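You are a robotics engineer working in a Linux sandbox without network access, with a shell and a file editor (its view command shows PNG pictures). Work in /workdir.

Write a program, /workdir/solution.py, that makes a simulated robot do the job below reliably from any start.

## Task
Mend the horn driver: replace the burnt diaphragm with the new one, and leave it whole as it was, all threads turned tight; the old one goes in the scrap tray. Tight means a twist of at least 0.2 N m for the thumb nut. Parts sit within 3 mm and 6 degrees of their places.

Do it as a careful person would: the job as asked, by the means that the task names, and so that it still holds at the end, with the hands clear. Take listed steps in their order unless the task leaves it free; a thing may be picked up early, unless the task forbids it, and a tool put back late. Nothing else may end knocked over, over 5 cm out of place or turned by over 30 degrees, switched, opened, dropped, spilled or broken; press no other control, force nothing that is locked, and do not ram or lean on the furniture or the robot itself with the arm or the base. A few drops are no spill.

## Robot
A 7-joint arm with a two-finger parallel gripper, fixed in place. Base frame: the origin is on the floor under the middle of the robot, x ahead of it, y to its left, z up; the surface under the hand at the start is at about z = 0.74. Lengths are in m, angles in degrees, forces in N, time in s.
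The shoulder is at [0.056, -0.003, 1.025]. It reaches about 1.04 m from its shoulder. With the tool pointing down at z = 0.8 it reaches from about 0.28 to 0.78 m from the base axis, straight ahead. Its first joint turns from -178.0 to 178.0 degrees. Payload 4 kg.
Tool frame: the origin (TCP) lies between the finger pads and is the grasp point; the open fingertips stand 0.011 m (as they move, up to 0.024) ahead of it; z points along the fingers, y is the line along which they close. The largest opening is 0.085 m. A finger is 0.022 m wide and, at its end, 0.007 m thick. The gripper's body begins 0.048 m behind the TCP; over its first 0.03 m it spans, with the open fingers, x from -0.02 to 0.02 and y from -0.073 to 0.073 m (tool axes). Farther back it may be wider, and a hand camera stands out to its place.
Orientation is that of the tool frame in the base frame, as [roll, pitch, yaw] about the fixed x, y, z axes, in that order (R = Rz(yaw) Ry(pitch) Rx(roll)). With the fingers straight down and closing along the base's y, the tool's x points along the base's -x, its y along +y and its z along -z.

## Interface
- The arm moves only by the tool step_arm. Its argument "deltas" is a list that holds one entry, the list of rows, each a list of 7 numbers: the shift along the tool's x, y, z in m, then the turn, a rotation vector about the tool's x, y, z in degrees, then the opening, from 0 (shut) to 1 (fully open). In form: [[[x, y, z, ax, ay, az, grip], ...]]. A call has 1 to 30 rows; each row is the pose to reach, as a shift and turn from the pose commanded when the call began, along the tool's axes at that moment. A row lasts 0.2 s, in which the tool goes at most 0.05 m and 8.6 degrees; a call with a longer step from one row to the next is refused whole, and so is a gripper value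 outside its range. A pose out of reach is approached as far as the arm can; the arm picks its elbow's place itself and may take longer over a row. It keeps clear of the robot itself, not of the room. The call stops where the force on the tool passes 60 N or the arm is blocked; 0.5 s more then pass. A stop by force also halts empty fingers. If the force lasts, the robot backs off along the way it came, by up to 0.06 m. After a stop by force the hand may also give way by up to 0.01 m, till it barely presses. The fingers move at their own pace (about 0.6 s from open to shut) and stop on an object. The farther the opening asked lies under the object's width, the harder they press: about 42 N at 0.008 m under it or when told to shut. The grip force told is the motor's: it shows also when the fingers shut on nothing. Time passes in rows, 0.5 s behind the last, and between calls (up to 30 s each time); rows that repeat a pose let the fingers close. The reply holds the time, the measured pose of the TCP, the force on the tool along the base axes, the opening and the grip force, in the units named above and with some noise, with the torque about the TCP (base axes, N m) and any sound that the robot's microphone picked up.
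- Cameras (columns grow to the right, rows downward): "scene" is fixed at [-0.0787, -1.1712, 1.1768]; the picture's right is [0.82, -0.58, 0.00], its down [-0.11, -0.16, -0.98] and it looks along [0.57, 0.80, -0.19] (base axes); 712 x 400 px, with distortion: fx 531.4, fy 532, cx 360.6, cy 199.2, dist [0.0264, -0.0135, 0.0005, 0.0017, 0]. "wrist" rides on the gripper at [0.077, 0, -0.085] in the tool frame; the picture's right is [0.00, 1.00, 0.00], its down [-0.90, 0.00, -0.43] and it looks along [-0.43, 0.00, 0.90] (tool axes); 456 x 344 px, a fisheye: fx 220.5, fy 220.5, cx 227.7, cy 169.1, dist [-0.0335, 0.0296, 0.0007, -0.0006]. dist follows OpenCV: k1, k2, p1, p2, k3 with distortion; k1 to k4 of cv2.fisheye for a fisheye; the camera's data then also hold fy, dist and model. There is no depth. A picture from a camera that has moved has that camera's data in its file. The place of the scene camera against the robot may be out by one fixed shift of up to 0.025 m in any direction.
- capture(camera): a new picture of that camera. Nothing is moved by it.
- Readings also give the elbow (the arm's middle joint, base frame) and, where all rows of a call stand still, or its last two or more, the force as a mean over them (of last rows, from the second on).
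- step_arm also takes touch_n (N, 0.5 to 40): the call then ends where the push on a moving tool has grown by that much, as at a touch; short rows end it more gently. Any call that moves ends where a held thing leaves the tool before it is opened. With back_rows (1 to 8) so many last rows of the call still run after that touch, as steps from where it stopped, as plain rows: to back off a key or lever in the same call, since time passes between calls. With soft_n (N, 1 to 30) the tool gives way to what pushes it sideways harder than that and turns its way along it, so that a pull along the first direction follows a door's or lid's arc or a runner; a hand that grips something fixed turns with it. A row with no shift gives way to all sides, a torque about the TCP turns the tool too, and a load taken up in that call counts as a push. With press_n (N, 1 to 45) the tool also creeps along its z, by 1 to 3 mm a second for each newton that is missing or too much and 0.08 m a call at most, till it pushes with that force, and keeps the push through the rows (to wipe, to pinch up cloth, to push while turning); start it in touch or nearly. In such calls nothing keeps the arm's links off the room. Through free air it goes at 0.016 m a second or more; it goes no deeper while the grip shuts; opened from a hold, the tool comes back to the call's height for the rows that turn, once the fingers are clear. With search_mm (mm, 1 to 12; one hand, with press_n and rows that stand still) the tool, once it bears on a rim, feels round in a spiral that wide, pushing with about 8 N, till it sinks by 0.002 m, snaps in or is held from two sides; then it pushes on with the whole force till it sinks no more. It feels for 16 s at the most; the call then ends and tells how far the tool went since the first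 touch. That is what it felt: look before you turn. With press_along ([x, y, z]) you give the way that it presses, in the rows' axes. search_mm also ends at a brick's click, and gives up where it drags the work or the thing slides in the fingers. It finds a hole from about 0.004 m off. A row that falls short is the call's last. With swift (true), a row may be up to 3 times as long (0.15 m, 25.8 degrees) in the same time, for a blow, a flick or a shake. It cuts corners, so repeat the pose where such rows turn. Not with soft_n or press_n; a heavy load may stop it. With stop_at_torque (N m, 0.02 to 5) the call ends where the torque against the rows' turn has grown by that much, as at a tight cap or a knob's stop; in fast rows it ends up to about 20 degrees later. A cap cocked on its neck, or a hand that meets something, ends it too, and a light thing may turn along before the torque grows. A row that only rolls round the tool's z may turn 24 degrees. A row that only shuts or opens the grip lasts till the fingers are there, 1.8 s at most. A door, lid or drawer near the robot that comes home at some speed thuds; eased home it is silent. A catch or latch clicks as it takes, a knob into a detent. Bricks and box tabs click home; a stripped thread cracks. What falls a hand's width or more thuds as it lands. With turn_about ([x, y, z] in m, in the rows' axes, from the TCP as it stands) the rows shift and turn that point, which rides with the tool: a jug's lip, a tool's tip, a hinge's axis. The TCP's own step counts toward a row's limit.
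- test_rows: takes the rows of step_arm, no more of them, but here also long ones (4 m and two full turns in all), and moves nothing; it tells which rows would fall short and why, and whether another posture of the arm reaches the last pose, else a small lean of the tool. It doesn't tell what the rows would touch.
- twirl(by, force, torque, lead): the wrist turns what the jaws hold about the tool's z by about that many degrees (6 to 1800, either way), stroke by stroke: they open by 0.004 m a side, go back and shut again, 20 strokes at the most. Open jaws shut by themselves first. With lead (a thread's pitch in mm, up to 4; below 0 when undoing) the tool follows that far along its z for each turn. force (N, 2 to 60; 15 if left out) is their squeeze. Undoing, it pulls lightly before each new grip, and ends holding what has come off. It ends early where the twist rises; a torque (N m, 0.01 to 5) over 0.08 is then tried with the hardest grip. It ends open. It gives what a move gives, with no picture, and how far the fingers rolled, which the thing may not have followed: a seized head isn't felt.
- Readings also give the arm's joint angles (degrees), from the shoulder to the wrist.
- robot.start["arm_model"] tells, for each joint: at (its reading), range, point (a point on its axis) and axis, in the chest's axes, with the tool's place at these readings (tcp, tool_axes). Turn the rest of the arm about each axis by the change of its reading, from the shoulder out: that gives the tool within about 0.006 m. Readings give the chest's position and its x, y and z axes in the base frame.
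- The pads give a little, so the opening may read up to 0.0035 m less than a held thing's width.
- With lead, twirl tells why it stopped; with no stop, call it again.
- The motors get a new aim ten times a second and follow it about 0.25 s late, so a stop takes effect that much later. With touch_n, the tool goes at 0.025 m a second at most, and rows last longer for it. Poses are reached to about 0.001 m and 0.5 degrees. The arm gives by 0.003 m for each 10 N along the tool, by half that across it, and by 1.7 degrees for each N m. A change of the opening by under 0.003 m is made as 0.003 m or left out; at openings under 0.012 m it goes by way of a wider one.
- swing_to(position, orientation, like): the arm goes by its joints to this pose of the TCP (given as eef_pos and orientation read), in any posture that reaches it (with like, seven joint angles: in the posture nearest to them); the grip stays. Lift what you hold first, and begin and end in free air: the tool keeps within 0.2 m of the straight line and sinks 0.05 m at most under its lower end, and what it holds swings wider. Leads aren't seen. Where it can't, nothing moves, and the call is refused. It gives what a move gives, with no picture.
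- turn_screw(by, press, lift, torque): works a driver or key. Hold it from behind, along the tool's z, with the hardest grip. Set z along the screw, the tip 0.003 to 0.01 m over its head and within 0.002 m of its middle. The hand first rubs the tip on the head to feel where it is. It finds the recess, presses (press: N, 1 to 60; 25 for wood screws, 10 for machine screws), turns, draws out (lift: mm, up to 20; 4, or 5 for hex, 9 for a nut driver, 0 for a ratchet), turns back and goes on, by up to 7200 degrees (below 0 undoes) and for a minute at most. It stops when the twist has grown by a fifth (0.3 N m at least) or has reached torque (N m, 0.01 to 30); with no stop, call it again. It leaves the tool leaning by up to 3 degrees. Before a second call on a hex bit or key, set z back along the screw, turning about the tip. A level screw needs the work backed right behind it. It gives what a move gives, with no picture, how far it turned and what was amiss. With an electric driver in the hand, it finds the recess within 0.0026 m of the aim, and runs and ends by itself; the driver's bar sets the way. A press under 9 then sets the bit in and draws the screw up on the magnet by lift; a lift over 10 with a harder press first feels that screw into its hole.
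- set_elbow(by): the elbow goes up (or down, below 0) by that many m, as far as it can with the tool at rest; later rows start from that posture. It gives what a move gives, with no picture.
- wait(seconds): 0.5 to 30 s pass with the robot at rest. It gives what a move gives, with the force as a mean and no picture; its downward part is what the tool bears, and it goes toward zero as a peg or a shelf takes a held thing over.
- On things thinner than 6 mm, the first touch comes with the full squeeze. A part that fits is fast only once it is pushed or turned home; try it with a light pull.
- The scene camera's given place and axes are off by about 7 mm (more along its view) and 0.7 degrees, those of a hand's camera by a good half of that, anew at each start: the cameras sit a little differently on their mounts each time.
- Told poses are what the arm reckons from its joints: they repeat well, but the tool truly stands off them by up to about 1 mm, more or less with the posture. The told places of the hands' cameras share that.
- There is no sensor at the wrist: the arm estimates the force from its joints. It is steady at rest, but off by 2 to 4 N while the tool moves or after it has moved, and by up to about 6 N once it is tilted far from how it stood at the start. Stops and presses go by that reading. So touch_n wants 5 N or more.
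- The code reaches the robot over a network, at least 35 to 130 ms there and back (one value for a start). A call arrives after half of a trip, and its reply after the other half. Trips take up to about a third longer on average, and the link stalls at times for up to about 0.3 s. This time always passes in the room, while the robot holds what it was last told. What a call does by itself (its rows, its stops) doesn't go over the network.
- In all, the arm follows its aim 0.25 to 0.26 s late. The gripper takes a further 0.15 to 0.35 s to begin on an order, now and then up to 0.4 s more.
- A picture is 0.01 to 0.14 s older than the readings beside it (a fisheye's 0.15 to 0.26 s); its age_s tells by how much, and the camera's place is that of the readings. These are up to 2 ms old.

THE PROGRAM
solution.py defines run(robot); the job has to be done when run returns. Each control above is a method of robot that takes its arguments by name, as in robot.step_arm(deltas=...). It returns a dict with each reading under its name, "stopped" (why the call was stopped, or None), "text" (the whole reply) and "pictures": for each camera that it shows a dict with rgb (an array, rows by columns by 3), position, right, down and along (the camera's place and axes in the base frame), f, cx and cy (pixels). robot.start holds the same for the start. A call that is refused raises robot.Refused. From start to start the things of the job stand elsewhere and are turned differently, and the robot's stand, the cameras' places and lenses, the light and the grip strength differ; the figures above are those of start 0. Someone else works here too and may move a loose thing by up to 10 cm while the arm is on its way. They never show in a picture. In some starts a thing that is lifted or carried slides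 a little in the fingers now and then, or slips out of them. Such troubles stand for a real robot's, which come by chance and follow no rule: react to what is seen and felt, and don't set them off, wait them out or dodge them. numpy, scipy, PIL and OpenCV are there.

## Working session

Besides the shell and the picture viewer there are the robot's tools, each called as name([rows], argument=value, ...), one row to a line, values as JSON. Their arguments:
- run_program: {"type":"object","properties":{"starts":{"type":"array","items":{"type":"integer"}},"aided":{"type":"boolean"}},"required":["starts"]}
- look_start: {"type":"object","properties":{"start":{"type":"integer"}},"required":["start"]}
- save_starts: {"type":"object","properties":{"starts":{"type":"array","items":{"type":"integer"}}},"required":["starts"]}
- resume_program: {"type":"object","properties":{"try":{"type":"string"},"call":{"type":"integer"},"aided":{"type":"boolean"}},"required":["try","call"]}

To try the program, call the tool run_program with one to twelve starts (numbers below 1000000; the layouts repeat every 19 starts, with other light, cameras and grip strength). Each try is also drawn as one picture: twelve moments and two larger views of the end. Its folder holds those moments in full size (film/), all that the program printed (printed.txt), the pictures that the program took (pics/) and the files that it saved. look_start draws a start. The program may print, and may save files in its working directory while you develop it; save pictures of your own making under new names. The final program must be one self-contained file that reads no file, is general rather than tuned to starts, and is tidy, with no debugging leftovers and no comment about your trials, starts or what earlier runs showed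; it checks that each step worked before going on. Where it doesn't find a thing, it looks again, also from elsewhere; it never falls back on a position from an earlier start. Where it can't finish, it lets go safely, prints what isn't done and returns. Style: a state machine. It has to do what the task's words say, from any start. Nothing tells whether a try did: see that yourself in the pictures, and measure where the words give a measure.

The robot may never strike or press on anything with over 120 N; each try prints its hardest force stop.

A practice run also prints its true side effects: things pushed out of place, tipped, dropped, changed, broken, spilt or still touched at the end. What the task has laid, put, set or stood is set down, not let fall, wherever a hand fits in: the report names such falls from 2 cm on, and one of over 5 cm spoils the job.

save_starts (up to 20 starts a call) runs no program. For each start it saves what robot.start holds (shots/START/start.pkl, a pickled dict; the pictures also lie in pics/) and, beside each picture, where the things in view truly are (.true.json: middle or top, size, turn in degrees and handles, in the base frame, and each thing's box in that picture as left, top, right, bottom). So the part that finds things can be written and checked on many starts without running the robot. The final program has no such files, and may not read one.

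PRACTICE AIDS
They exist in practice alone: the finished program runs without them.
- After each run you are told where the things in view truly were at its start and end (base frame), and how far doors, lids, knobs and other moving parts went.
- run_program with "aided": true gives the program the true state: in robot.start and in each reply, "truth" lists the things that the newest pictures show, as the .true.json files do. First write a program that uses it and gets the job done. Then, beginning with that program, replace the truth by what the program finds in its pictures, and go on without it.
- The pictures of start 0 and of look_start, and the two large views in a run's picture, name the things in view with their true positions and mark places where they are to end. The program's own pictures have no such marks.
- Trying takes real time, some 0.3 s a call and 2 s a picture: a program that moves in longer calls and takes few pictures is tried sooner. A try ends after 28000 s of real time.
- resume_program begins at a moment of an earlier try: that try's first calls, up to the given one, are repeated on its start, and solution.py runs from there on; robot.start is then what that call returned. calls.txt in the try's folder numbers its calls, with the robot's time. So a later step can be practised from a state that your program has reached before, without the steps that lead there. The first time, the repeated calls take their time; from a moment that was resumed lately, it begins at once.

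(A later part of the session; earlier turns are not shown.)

```bash
cd /workdir; ls; ls src dev; wc -l src/*; cat src/a_geometry.py src/b_parts.py
```

```text
dev
pics
runs
shots
solution.py
src
start0
dev:
aided.py
base.py
e1.py
e2.py
e3.py
e4.py
e5.py
e6.py
e7.py
e8.py
e9.py
handview.py
lab.py
mont.py
pick.py
t1.py
t2.py
t3.py
t4.py
t5.py
t6.py

src:
a_geometry.py
b_parts.py
c_vision.py
d_chart.py
e_arm.py
f_bench.py
  200 src/a_geometry.py
   64 src/b_parts.py
  176 src/c_vision.py
  143 src/d_chart.py
  124 src/e_arm.py
  304 src/f_bench.py
 1011 total
"""Mends the horn driver: takes it apart, scraps the burnt diaphragm, and rebuilds it round the new one.

The wrist camera finds every part by fitting a model's edges to its pictures, before each grasp,
in the hand and after each release. Parts are set down and seated by touch. A part that has been
moved or has slipped out is searched for, turned upright if need be, and the job goes on.
"""
import itertools
from dataclasses import dataclass
from enum import Enum, auto
from functools import cached_property, lru_cache

import cv2
import numpy as np
from scipy.spatial.transform import Rotation

MM = 1e-3
UP = np.array([0.0, 0.0, 1.0])


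# ---------------------------------------------------------------- geometry

def pose(place=(0, 0, 0), turn=(0, 0, 0)):
    """A 4 x 4 pose from a place and a rotation vector in degrees."""
    matrix = np.eye(4)
    matrix[:3, :3] = cv2.Rodrigues(np.radians(np.array(turn, float)))[0]
    matrix[:3, 3] = place
    return matrix


def nudged(frame, shift=(0, 0, 0), turn=(0, 0, 0)):
    """The frame shifted along, and turned about, the base axes through its own origin."""
    result = pose(turn=turn) @ frame
    result[:3, 3] = frame[:3, 3] + shift
    return result


def inverse(frame):
    return np.linalg.inv(frame)


def placed(frame, points):
    return np.asarray(points) @ frame[:3, :3].T + frame[:3, 3]


def turn_of(frame):
    return Rotation.from_matrix(frame[:3, :3]).as_rotvec(degrees=True)


def turn_between(start, end):
    """The shortest rotation vector that takes one unit vector to another."""
    axis = np.cross(start, end)
    sine, cosine = np.linalg.norm(axis), np.dot(start, end)
    axis = axis / sine if sine > 1e-9 else np.array([1.0, 0, 0])
    return axis * np.degrees(np.arctan2(sine, cosine))


def tilt_of(frame):
    return np.degrees(np.arccos(np.clip(frame[2, 2], -1, 1)))


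def bearing(vector):
    return np.degrees(np.arctan2(vector[1], vector[0]))


def heading(angle):
    return np.array([np.cos(np.radians(angle)), np.sin(np.radians(angle)), 0.0])


def wrap(angle, period=360):
    return (angle + period / 2) % period - period / 2


def apart(one, other):
    """The distance between two places, seen from above."""
    return np.hypot(one[0] - other[0], one[1] - other[1])


def unit(vectors):
    return vectors / np.maximum(np.linalg.norm(vectors, axis=-1, keepdims=True), 1e-12)


class Shape:
    """A solid made of upright tubes (x, y, bore radius, radius, bottom, top) and of boxes
    (turn about z, x from, x to, y from, y to, z from, z to), given in mm. Of the rounded
    tubes only the top rim is a visible edge."""

    def __init__(self, tubes=(), boxes=(), rounded=(), spacing=1.5, edged=True):
        self.walls = np.array(tubes, float).reshape(-1, 6) * MM
        self.tubes = np.array([*tubes, *rounded], float).reshape(-1, 6) * MM
        self.boxes = [(pose(turn=UP * box[0])[:3, :3], np.array(box[1::2]) * MM, np.array(box[2::2]) * MM)
                      for box in boxes]
        self.spacing = spacing * MM
        if edged:
            self.points, self.tangents = self.creases()

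    def rims(self):
        """Every rim of a tube and long edge of a box, as points and their directions."""
        for index, (x, y, bore, radius, bottom, top) in enumerate(self.tubes):
            for r, z in itertools.product((bore, radius), (bottom, top) if index < len(self.walls) else (top,)):
                if r > 0:
                    angle = np.linspace(0, 2 * np.pi, max(16, int(2 * np.pi * r / self.spacing)), endpoint=False)
                    yield (np.c_[x + r * np.cos(angle), y + r * np.sin(angle), 0 * angle + z],
                           np.c_[-np.sin(angle), np.cos(angle), 0 * angle])
        for axes, low, high in self.boxes:
            x = np.arange(low[0] + self.spacing / 2, high[0], self.spacing)
            for y, z in itertools.product((low[1], high[1]), (low[2], high[2])):
                yield np.c_[x, 0 * x + y, 0 * x + z] @ axes.T, np.tile(axes[:, 0], (len(x), 1))

    def creases(self):
        """Those rims where the surface really bends, each once."""
        points, tangents = (np.vstack(group) for group in zip(*self.rims()))
        across = np.cross(tangents, UP)
        filled = sum(self.distance(points + 0.2 * MM * (a * across + b * UP)) < 0 for a in (-1, 1) for b in (-1, 1))
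        keep = np.intersect1d(np.flatnonzero(filled % 2), np.unique(points.round(5), axis=0, return_index=True)[1])
        return points[keep], tangents[keep]

    def edges(self, eye):
        """The creases and the outlines of the round walls, as seen from the eye."""
        points, tangents = [self.points], [self.tangents]
        for x, y, _, radius, bottom, top in self.walls:
            sight = eye[:2] - (x, y)
            if np.hypot(*sight) > radius * 1.05:
                z = np.arange(bottom + self.spacing, top - self.spacing / 2, self.spacing)
                for side in (-1, 1):
                    angle = np.arctan2(sight[1], sight[0]) + side * np.arccos(radius / np.hypot(*sight))
                    points.append(np.c_[0 * z + x + radius * np.cos(angle), 0 * z + y + radius * np.sin(angle), z])
                    tangents.append(np.tile(UP, (len(z), 1)))
        return np.vstack(points), np.vstack(tangents)

    def distance(self, points):
        """How far each point lies outside the solid (below 0: inside)."""
        nearest = np.full(points.shape[:-1], np.inf)
        for x, y, bore, radius, bottom, top in self.tubes:
            r = np.hypot(points[..., 0] - x, points[..., 1] - y)
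            across = np.maximum(r - radius, bore - r) if bore else r - radius
            along = np.maximum(points[..., 2] - top, bottom - points[..., 2])
            nearest = np.minimum(nearest, np.where((across > 0) & (along > 0), np.hypot(across, along),
                                                   np.maximum(across, along)))
        for axes, low, high in self.boxes:
            over = np.abs(points @ axes - (low + high) / 2) - (high - low) / 2
            nearest = np.minimum(nearest, np.linalg.norm(np.maximum(over, 0), axis=-1) + np.minimum(over.max(-1), 0))
        return nearest

    def hides(self, points, eye, slack=0.1 * MM):
        """Whether the solid, shrunk by the slack, lies between each point and the eye."""
        sight = eye - points + 1e-12
        hidden = np.zeros(len(points), bool)
        if len(self.tubes):
            x, y, bore, radius, bottom, top = self.tubes.T[..., None]
            ends = [(level - points[:, 2]) / sight[:, 2] for level in (bottom + slack, top - slack)]
            first, last = np.maximum(np.minimum(*ends), 0), np.minimum(np.maximum(*ends), 1)
            dx, dy = points[:, 0] - x, points[:, 1] - y
            closest = -(dx * sight[:, 0] + dy * sight[:, 1]) / (sight[:, 0] ** 2 + sight[:, 1] ** 2)
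            r_first, r_last, r_least = (np.hypot(dx + t * sight[:, 0], dy + t * sight[:, 1])
                                        for t in (first, last, np.clip(closest, first, last)))
            hidden |= ((first < last) & (r_least < radius - slack)
                       & (np.maximum(r_first, r_last) > bore + slack * (bore > 0))).any(0)
        for axes, low, high in self.boxes:
            ends = [(corner - points @ axes) / (sight @ axes) for corner in (low + slack, high - slack)]
            hidden |= np.maximum(np.minimum(*ends).max(1), 0) < np.minimum(np.maximum(*ends).min(1), 1)
        return hidden

    def skin(self, spacing):
        """Points all over the outside of the solid."""
        def spread(low, high):
            return np.linspace(low, high, int(np.ceil((high - low) / spacing)) + 1)

        points = []
        for x, y, _, radius, bottom, top in self.tubes:
            for z in spread(bottom, top):
                angle = spread(0, 2 * np.pi * radius)[1:] / radius
                points.append(np.c_[x + radius * np.cos(angle), y + radius * np.sin(angle), 0 * angle + z])
        for axes, low, high in self.boxes:
            grid = np.array(list(itertools.product(*map(spread, low, high))))
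            points.append(grid[(np.isclose(grid, low) | np.isclose(grid, high)).any(1)] @ axes.T)
        return np.vstack(points)


def fingertip(opening):
    """How far the fingertips stand ahead of the TCP at this opening."""
    return (11 + 0.94 * (np.sqrt(57.15 ** 2 - (opening / MM / 2 - 4.9) ** 2) - 43)) * MM


def finger_boxes(opening):
    tip, half = fingertip(opening) / MM, opening / MM / 2
    return [(side, *box) for side in (0, 180) for box in (
        (-11, 11, half, half + 7.5, tip - 19, tip), (-11, 11, half, half + 15, tip - 40, tip - 19),
        (-19, 19, max(half - 10, 0), half + 30, -50, tip - 40), (-20, 20, 0, 73, -78, -48))]


@lru_cache(None)
def hand_skin(*openings):
    """Points on the fingers at these openings and on all behind them, in the tool frame, with
    the room that each is to keep."""
    behind = Shape([(0, 0, 0, 40, -150, -78), (0, 0, 0, 48, -350, -150)],
                   [(0, 30, 102, -18, 18, -115, -73), (0, 30, 82, -47, 47, -165, -133), (0, -54, -30, -20, 20, -115, -73)],
                   edged=False)
    points = np.vstack([behind.skin(14 * MM)] + [Shape(boxes=finger_boxes(opening), edged=False).skin(7 * MM)
                                                  for opening in openings])
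    return points, np.clip(MM + 0.1 * (fingertip(max(openings)) - points[:, 2]), MM, 10 * MM)


# ---------------------------------------------------------------- the things of the job

THIRDS = (0, 120, 240)
STUDS = [60 * heading(angle)[:2] for angle in THIRDS]
MAGNET = Shape([(0, 0, 0, 71.5, -8, 0), (0, 0, 0, 75.9, -48, -8)]
               + [(*at, 0, 6, 0, 35) for at in STUDS] + [(*at, 0, 2.8, 35, 55) for at in STUDS], spacing=2)
MAGNET_HEIGHT = 56 * MM
THREAD_LENGTH, PITCH = 6 * MM, 1 * MM
MAT_HALF, MAT_HEIGHT = np.array([0.44, 0.16]), 8 * MM
MAT = Shape(boxes=[(0, -440, 440, -160, 160, -8, 0)], edged=False)
TRAY = Shape(boxes=[(turn, -long - 3, long + 3, wide, wide + 3, 0, 25)
                    for turn, long, wide in ((0, 61, 56), (90, 56, 61), (180, 61, 56), (270, 56, 61))], spacing=3)
TRAY_FLOOR = 4 * MM
TRAY_COLOUR = (350, 368, 0.35, 1)


@dataclass(frozen=True, eq=False)
class Kind:
    """What a part looks like and how it is handled. Sizes are in mm, heights over its foot."""
    name: str
    shape: Shape
    height: float
    radius: float
    rim: tuple                # radius and height of its plainest circle
    colour: tuple             # hue from, hue to, saturation from, saturation to
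    bands: tuple              # width, bottom and top of each place to hold it by, the usual one first
    tips: float               # height of the fingertips in the usual hold
    lead_in: float            # how far over its seat it first meets what guides it
    shade: int = 0            # a grey part is lighter (1) or darker (-1) than the bench
    reversible: bool = False  # both faces are alike
    soft: bool = False        # it squashes in the grip

    @property
    def middle(self):
        return UP * self.height / 2 * MM

    @cached_property
    def skin(self):
        return self.shape.skin(3 * MM)


DIAPHRAGM = Shape([(0, 0, 19, 29, 0, 9), (0, 0, 0, 22.25, 9, 18.3)], rounded=[(0, 0, 0, 19.7, 18.3, 19)])
BURNT = Kind('burnt diaphragm', DIAPHRAGM, 25, 29, (29, 9), (6, 26, 0.25, 1), ((57.5, 0, 9),), 2, 8)
NEW = Kind('new diaphragm', DIAPHRAGM, 25, 29, (29, 9), (105, 170, 0.14, 1), ((57.5, 0, 9),), 2, 8)
GASKET = Kind('cork gasket', Shape([(0, 0, 23.35, 28.9, 0, 8)]),
              8, 29, (28.9, 8), (22, 70, 0.2, 0.7), ((57.5, 0, 8),), 2, 14, reversible=True)
RING = Kind('clamp ring', Shape([(0, 0, 23.4, 28.8, 0, 17), (0, 0, 18.4, 23.4, 8, 9.6)]),
            17, 29, (28.8, 17), (192, 235, 0.3, 1), ((57.5, 0, 17),), 3, 8)
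FELT = Kind('felt damper', Shape([(0, 0, 0, 22.1, 0, 19.5)]),
            19.5, 22, (22.1, 19.5), (0, 360, 0, 0.36), ((44, 0, 19.5),), 9, 8, shade=1, reversible=True, soft=True)
COVER = Kind('back cover',
             Shape([(0, 0, 0, 31.9, 0, 6), (0, 0, 0, 27, 6, 22.2)] + [(*at, 4, 12.3, 0, 6) for at in STUDS],
                   [(angle, 20, 54, -8.1, 8.1, 0, 6) for angle in THIRDS], [(0, 0, 0, 25, 22.2, 23.7)]),
             24, 73, (27, 22.2), (0, 360, 0, 0.25), ((54, 6, 22),), 8, 20, shade=-1)
NUT = Kind('thumb nut', Shape([(0, 0, 3.3, 7, 0, 18), (0, 0, 3.3, 12.65, 18, 28)], spacing=1),
           28, 13, (12.65, 28), (30, 68, 0.3, 1), ((25, 18, 28), (14, 0, 17)), 9, 8)
SEAT_HEIGHTS = {BURNT: 0, NEW: 0, GASKET: 9, RING: 17, FELT: 26.5, COVER: 35, NUT: 41}


def seat_of(kind, stud=(0, 0)):
    """A part's pose in the assembled driver, from the middle of the magnet's top."""
    return pose(np.array([*stud, SEAT_HEIGHTS[kind]]) * MM)
```

```bash
cd /workdir; cat src/c_vision.py src/d_chart.py
```

```text
# ---------------------------------------------------------------- seeing

class View:
    """One picture of the wrist camera, with the tool's pose and opening when it was taken."""

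    def __init__(self, picture, mount, correction, opening):
        self.rgb = picture['rgb']
        self.told = camera_pose(picture)
        self.tool = self.told @ inverse(mount)
        self.camera = self.told @ correction
        self.focal = np.array([picture['f'], picture.get('fy', picture['f'])])
        self.middle = np.array([picture['cx'], picture['cy']])
        self.lens = np.array(picture['dist'][:4])
        self.fingers = Shape(boxes=finger_boxes(opening), edged=False)
        fine = cv2.resize(self.rgb.astype(np.float32), None, fx=2, fy=2, interpolation=cv2.INTER_CUBIC)
        fine = cv2.GaussianBlur(fine, (0, 0), 0.8)
        level = cv2.GaussianBlur(fine.mean(2), (0, 0), 5)[..., None] + 25
        dx, dy = (cv2.Sobel(fine, cv2.CV_32F, *order, scale=0.25) / level for order in ((1, 0), (0, 1)))
        self.slopes = np.dstack([(dx * dx).mean(2), (dx * dy).mean(2), (dy * dy).mean(2)])

    @property
    def eye(self):
        return self.camera[:3, 3]

    def pixels(self, points, camera=None):
        local = placed(inverse(self.camera if camera is None else camera), points)
        r = np.maximum(np.hypot(local[..., 0], local[..., 1]), 1e-9)
        angle = np.minimum(np.arctan2(r, local[..., 2]), 1.6)
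        bent = angle * (1 + np.polyval([*self.lens[::-1], 0], angle ** 2))
        return local[..., :2] * (bent / r)[..., None] * self.focal + self.middle

    def rays(self, pixels):
        flat = (np.asarray(pixels, float) - self.middle) / self.focal
        bent = np.maximum(np.linalg.norm(flat, axis=-1, keepdims=True), 1e-9)
        angle = bent
        for _ in range(8):
            angle = bent / (1 + np.polyval([*self.lens[::-1], 0], angle ** 2))
        return np.concatenate([flat / bent * np.sin(angle), np.cos(angle)], -1) @ self.camera[:3, :3].T

    def shows(self, points, bodies=()):
        """Whether each point is in the picture and hidden by neither fingers nor bodies."""
        pixels = self.pixels(points)
        seen = ((pixels > 4) & (pixels < np.array(self.rgb.shape[1::-1]) - 5)).all(1)
        seen &= np.linalg.norm((pixels - self.middle) / self.focal, axis=1) < 1.02
        for shape, frame, slack in [(self.fingers, self.tool, -0.7 * MM), *((*body, 0.1 * MM) for body in bodies)]:
            back = inverse(frame)
            seen[seen] = ~shape.hides(placed(back, points[seen]), placed(back, self.eye), slack)
        return seen

    def contrast(self, pixels, normals):
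        """The relative change of colour across an edge with this normal, less that along it."""
        xx, xy, yy = np.moveaxis(sample(self.slopes, 2 * pixels + 0.5), -1, 0)
        across = xx * normals[..., 0] ** 2 + 2 * xy * normals[..., 0] * normals[..., 1] + yy * normals[..., 1] ** 2
        return np.sqrt(np.maximum(2 * across - xx - yy, 0))

    def edge_offsets(self, pixels, normals, reach):
        """How far off along each normal the nearest clear edge lies, and how clear it is (0 to 1)."""
        steps = np.arange(-reach - 0.5, reach + 0.6, 0.25)
        profile = self.contrast(pixels[:, None] + steps[:, None] * normals[:, None], normals[:, None])
        profile = cv2.GaussianBlur(profile, (5, 1), 1.0)
        before, here, after = profile[:, :-2], profile[:, 1:-1], profile[:, 2:]
        merit = ((here > before) & (here >= after)) * np.sqrt(here) * np.exp(-(steps[1:-1] / reach) ** 2)
        best = np.arange(len(pixels)), merit.argmax(1)
        between = (after - before)[best] / np.maximum(2 * (2 * here - before - after)[best], 1e-9)
        return steps[1:-1][best[1]] + 0.25 * np.clip(between, -0.5, 0.5), clearness(here[best]) * (merit[best] > 0)


def camera_pose(picture):
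    frame = pose(picture['position'])
    frame[:3, :3] = Rotation.from_matrix(np.array([picture[k] for k in ('right', 'down', 'along')]).T).as_matrix()
    return frame


def sample(image, pixels):
    """The image's values at these pixels, interpolated."""
    flat = pixels.reshape(-1, 2).astype(np.float32)
    grid = np.pad(flat, ((0, 256 - len(flat) % 256), (0, 0))).reshape(-1, 256, 2)
    values = cv2.remap(image, grid, None, cv2.INTER_LINEAR)
    return values.reshape(-1, *image.shape[2:])[:len(flat)].reshape(*pixels.shape[:-1], *image.shape[2:])


def clearness(contrast):
    return contrast ** 2 / (contrast ** 2 + 0.035 ** 2)


def visible_edges(view, bodies, others=()):
    """The edge points of the bodies (shape, pose) that the view should show: for each, its
    body's index, its place on that body, its pixel and the edge's normal there."""
    owners, points, world, ahead = [], [], [], []
    for index, (shape, frame) in enumerate(bodies):
        own, tangents = shape.edges(placed(inverse(frame), view.eye))
        owners.append(np.full(len(own), index))
        points.append(own)
        world.append(placed(frame, own))
        ahead.append(placed(frame, own + tangents * 0.1 * MM))
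    owners, points, world, ahead = map(np.concatenate, (owners, points, world, ahead))
    seen = view.shows(world, [*bodies, *others])
    pixels = view.pixels(world[seen])
    along = unit(view.pixels(ahead[seen]) - pixels)
    return owners[seen], points[seen], pixels, along[:, ::-1] * (1, -1)


def edge_slopes(view, scene, values, owners, points, normals):
    """By how many pixels each edge point moves along its normal for a unit of each value."""
    def project(trial):
        bodies, correction = scene(trial)
        frames = np.array([frame for _, frame in bodies])[owners]
        world = np.einsum('nij,nj->ni', frames[:, :3, :3], points) + frames[:, :3, 3]
        return view.pixels(world, None if correction is None else view.told @ correction)

    now = project(values)
    return np.stack([((project(values + step) - now) * normals).sum(1) for step in np.eye(len(values)) * 0.01], 1) * 100


def adjust(views, scene, spreads, others=(), reaches=(4, 3, 2, 1.5, 1.5), values=None):
    """Fits the values (mm or degrees, expected within their spreads of 0) for which the edges of
    scene(values) = (bodies, camera correction or None) lie on the edges of the views."""
    spreads = np.array(spreads, float)
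    values = np.zeros(len(spreads)) if values is None else np.array(values, float)
    for reach in reaches:
        bodies, correction = scene(values)
        found = []
        for view in views:
            if correction is not None:
                view.camera = view.told @ correction
            owners, points, pixels, normals = visible_edges(view, bodies, others)
            if len(pixels):
                found.append((edge_slopes(view, scene, values, owners, points, normals),
                              *view.edge_offsets(pixels, normals, reach)))
        if not found:
            break
        slopes, offsets, clear = map(np.concatenate, zip(*found))
        step = np.zeros(len(values))
        for width in (reach, reach / 2, reach / 3, reach / 3):
            weights = clear / (1 + ((offsets - slopes @ step) / width) ** 2) ** 2
            step = np.linalg.solve((slopes.T * weights) @ slopes + np.diag(spreads ** -2),
                                   (slopes.T * weights) @ offsets - values / spreads ** 2)
        values = values + step
    return values


def support(views, bodies, others=()):
    """The share of the bodies' edges that the views confirm (0 to 1)."""
    marks = [np.zeros(10)]
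    for view in views:
        _, _, pixels, normals = visible_edges(view, bodies, others)
        if len(pixels):
            offsets, clear = view.edge_offsets(pixels, normals, 1.5)
            marks.append(clear * np.exp(-(offsets / 1.0) ** 2))
    return np.concatenate(marks).mean()


def refine(views, shape, start, spreads, others=(), axes=np.eye(4), reaches=(5, 4, 3, 2, 1.5, 1.5)):
    """The support and the pose of one body, fitted from a start pose. The spreads are those of
    its shift along, and its turn about, the given axes."""
    def scene(values):
        return [(shape, nudged(start, axes[:3, :3] @ values[:3] * MM, axes[:3, :3] @ values[3:]))], None

    bodies, _ = scene(adjust(views, scene, spreads, others, reaches))
    return support(views, bodies, others), bodies[0][1]


def best_shift(views, bodies, span, others=()):
    """The level shift, of up to span, that lays the bodies' edges best on those of the views."""
    steps = np.arange(-span, span + 1e-6, 0.8 * MM)
    shifts = np.array(list(itertools.product(steps, steps, [0])))
    merits = -0.01 * np.linalg.norm(shifts, axis=1)
    for view in views:
        owners, points, _, normals = visible_edges(view, bodies, others)
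        some = slice(None, None, 1 + len(points) // 300)
        world = np.array([placed(bodies[owner][1], point) for owner, point in zip(owners[some], points[some])])
        if len(world):
            merits = merits + clearness(view.contrast(view.pixels(world + shifts[:, None]), normals[some]) / 2).sum(1)
    return shifts[merits.argmax()]


# ---------------------------------------------------------------- the bench from above

CELL = 2 * MM
CHART = np.stack(np.meshgrid(np.arange(0.2, 1.0, CELL), np.arange(-0.7, 0.75, CELL), [0.0], indexing='ij'), -1)[:, :, 0]


def cell_of(points):
    """Places as pixels of the chart."""
    return (np.asarray(points)[..., 1::-1] - CHART[0, 0, 1::-1]) / CELL


def chart_of(view, image, height, bodies=()):
    """An image of the view laid out on the level at this height, and where that is seen."""
    points = CHART + UP * height
    seen = view.shows(points[::2, ::2].reshape(-1, 3), bodies).reshape(points[::2, ::2].shape[:2])
    seen = cv2.resize(seen.astype(np.float32), points.shape[1::-1]) > 0.99
    return sample(image, view.pixels(points)), seen


def blur(image, sigma):
    return cv2.GaussianBlur(image.astype(np.float32), (0, 0), sigma)


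def bench_grey(view, height):
    """The bench's colour in this view, which is taken as grey."""
    colours, seen = chart_of(view, view.rgb, height)
    colours = colours[seen & (np.hypot(CHART[..., 0] - 0.58, CHART[..., 1] / 2) < 0.2)]
    return np.median(colours[colours.mean(1) >= np.percentile(colours.mean(1), 30)], 0) + 1


def hsv_of(rgb, grey):
    return cv2.cvtColor(((rgb + 6.0) / (grey + 6.0)).astype(np.float32), cv2.COLOR_RGB2HSV)


def coloured(hsv, colour):
    first, last, least, most = colour
    return ((hsv[..., 0] - first) % 360 <= last - first) & (hsv[..., 1] >= least) & (hsv[..., 1] <= most)


def likeness(view, kind, grey):
    """Which pixels have the part's colour."""
    hsv = hsv_of(blur(view.rgb, 0.6), grey)
    around = cv2.medianBlur(np.clip(hsv[::2, ::2, 2] * 100, 1, 255).astype(np.uint8), 75)
    lightness = hsv[..., 2] * 100 / cv2.resize(around, hsv.shape[1::-1])
    shade = {0: hsv[..., 2] > 0.15, 1: lightness > 1.13, -1: lightness < 0.78}[kind.shade]
    return (coloured(hsv, kind.colour) & shade).astype(np.float32)


def circle_chart(view, radius, height):
    """For each cell, how much of a level circle about it lies on edges (0 to 1)."""
    colours, seen = chart_of(view, view.rgb.astype(np.float32), height)
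    level = blur(colours.mean(2), 3)[..., None] + 25
    dx, dy = (cv2.Sobel(colours, cv2.CV_32F, *order, scale=0.125) / level for order in ((1, 0), (0, 1)))
    strength = (dx * dx + dy * dy).mean(2)
    scale = seen / (strength + 0.025 ** 2)
    half = int(radius / CELL) + 3
    y, x = np.mgrid[-half:half + 1, -half:half + 1]
    ring = np.exp(-(np.hypot(x, y) - radius / CELL) ** 2)
    angle = 2 * np.arctan2(y, x)
    return sum(cv2.filter2D(slope.mean(2) * scale, -1, ring * wave / ring.sum()) for slope, wave in (
        (dx * dx - dy * dy, np.cos(angle)), (2 * dx * dy, np.sin(angle)))).clip(0).astype(np.float32)


def part_chart(view, kind, floor, grey):
    """For each cell, how likely the part lies there, on a floor at this height."""
    radius, height = np.array(kind.rim) * MM
    tint, seen = chart_of(view, likeness(view, kind, grey), floor + height * 0.8)
    patch = np.clip(2.5 * (blur(tint * seen, 0.75 * radius / CELL) - blur(tint * seen, 2 * radius / CELL)), 0, 0.6)
    circle = cv2.dilate(circle_chart(view, radius, floor + height), None)
    if kind.shade:
        return blur(circle * patch * 2, 1)
    return blur(patch * (0.6 + circle) + 0.4 * circle * (kind is NUT), 1)


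def peaks(chart, least, gap):
    """The places of the chart's peaks, the highest first."""
    tops = (chart >= least) & (chart == cv2.dilate(chart, np.ones((2 * int(gap / CELL) + 1,) * 2)))
    return CHART[tops][np.argsort(-chart[tops])]


def spot_driver(view, top, grey):
    """The rough pose of the assembled driver, whose magnet's top is at about this height."""
    nuts = cv2.dilate(part_chart(view, NUT, top + SEAT_HEIGHTS[NUT] * MM, grey), None)
    body = sum(cv2.dilate(circle_chart(view, radius * MM, top + height * MM), None, iterations=2)
               for radius, height in ((COVER.rim[0], SEAT_HEIGHTS[COVER] + COVER.rim[1]), (73, 0)))
    best = 0, None
    for yaw in range(0, 120, 3):
        chart = body * np.prod([sample(nuts, cell_of(CHART + 0.06 * heading(yaw + third))) + 0.05
                                for third in THIRDS], 0) ** (1 / 3)
        if chart.max() > best[0]:
            best = chart.max(), pose(CHART.reshape(-1, 3)[chart.argmax()] + UP * top, UP * yaw)
    return best


def spot_tray(view, floor, grey):
    """The rough pose of the red tray, or None."""
    red, seen = chart_of(view, coloured(hsv_of(blur(view.rgb, 0.6), grey), TRAY_COLOUR).astype(np.float32), floor + 0.02)
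    red = cv2.morphologyEx(((red > 0.5) & seen).astype(np.uint8), cv2.MORPH_CLOSE, np.ones((9, 9)))
    for outline in sorted(cv2.findContours(red, cv2.RETR_EXTERNAL, cv2.CHAIN_APPROX_NONE)[0], key=len, reverse=True):
        corners = cv2.boxPoints(cv2.minAreaRect(outline))[:, ::-1] * CELL + CHART[0, 0, :2]
        sides = sorted(np.diff(corners[:3], axis=0), key=np.linalg.norm)
        if np.linalg.norm(sides[0]) > 0.09 and np.linalg.norm(sides[1]) < 0.17:
            return pose([*corners.mean(0), floor], UP * bearing(sides[1]))
    return None


def merged_chart(views, height, grey, bodies):
    """The bench's colours from several views, as hue, saturation and value, and where they are known."""
    total, weight = 0, 0
    for view in views:
        colours, seen = chart_of(view, view.rgb.astype(np.float32), height, bodies)
        share = np.minimum(cv2.distanceTransform(seen.astype(np.uint8), cv2.DIST_L2, 3), 40)
        total, weight = total + colours * share[..., None], weight + share
    return total / np.maximum(weight, 1e-6)[..., None], weight > 0


def spot_mat(colours, plain, inside):
    """The pose of the mat, which is bluer than the table, and how clearly its border shows."""
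    blueness = np.log((colours[..., 2] + 6) / (colours[..., :2].mean(2) + 6))
    share = blur(plain, 1.5)
    blueness = blur(blueness * plain, 1.5) / np.maximum(share, 1e-3)
    known = np.dstack([blueness, share > 0.7]).astype(np.float32)
    border = [(MAT_HALF * np.roll((side, along), axis), np.roll((side, 0), axis)) for axis in (0, 1) for side in (-1, 1)
              for along in np.linspace(-0.95, 0.95, int(MAT_HALF[1 - axis] / 0.01))]
    border, outward = (np.array(group) @ (1, 1j) for group in zip(*border))

    def merits(middles, yaw, gap):
        ends = [middles[:, None] + (border + side * gap * outward) * np.exp(1j * np.radians(yaw)) for side in (-1, 1)]
        inner, outer = (sample(known, cell_of(np.stack([end.real, end.imag], -1))) for end in ends)
        return (np.clip(inner[..., 0] - outer[..., 0], -0.05, 0.05) * inner[..., 1] * outer[..., 1]).mean(1)

    middle, yaw = complex(*inside[:2]), 90.0
    for spans, step, turns, gap in ((MAT_HALF, 0.012, np.arange(-90, 90, 2.5), 0.014),
                                    ((0.03, 0.016), 0.004, np.arange(-3, 3.1, 0.6), 0.007),
                                    ((0.008, 0.005), 0.001, np.arange(-0.8, 0.9, 0.2), 0.003)):
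        shifts = np.add.outer(np.arange(-spans[0], spans[0], step), 1j * np.arange(-spans[1], spans[1], step)).ravel()
        trials = [(middle + shifts * np.exp(1j * np.radians(yaw + turn)), yaw + turn) for turn in turns]
        scores = np.array([merits(*trial, gap) for trial in trials])
        turn, shift = np.unravel_index(scores.argmax(), scores.shape)
        middle, yaw = trials[turn][0][shift], trials[turn][1]
    return scores.max(), pose([middle.real, middle.imag, inside[2]], UP * yaw)
```

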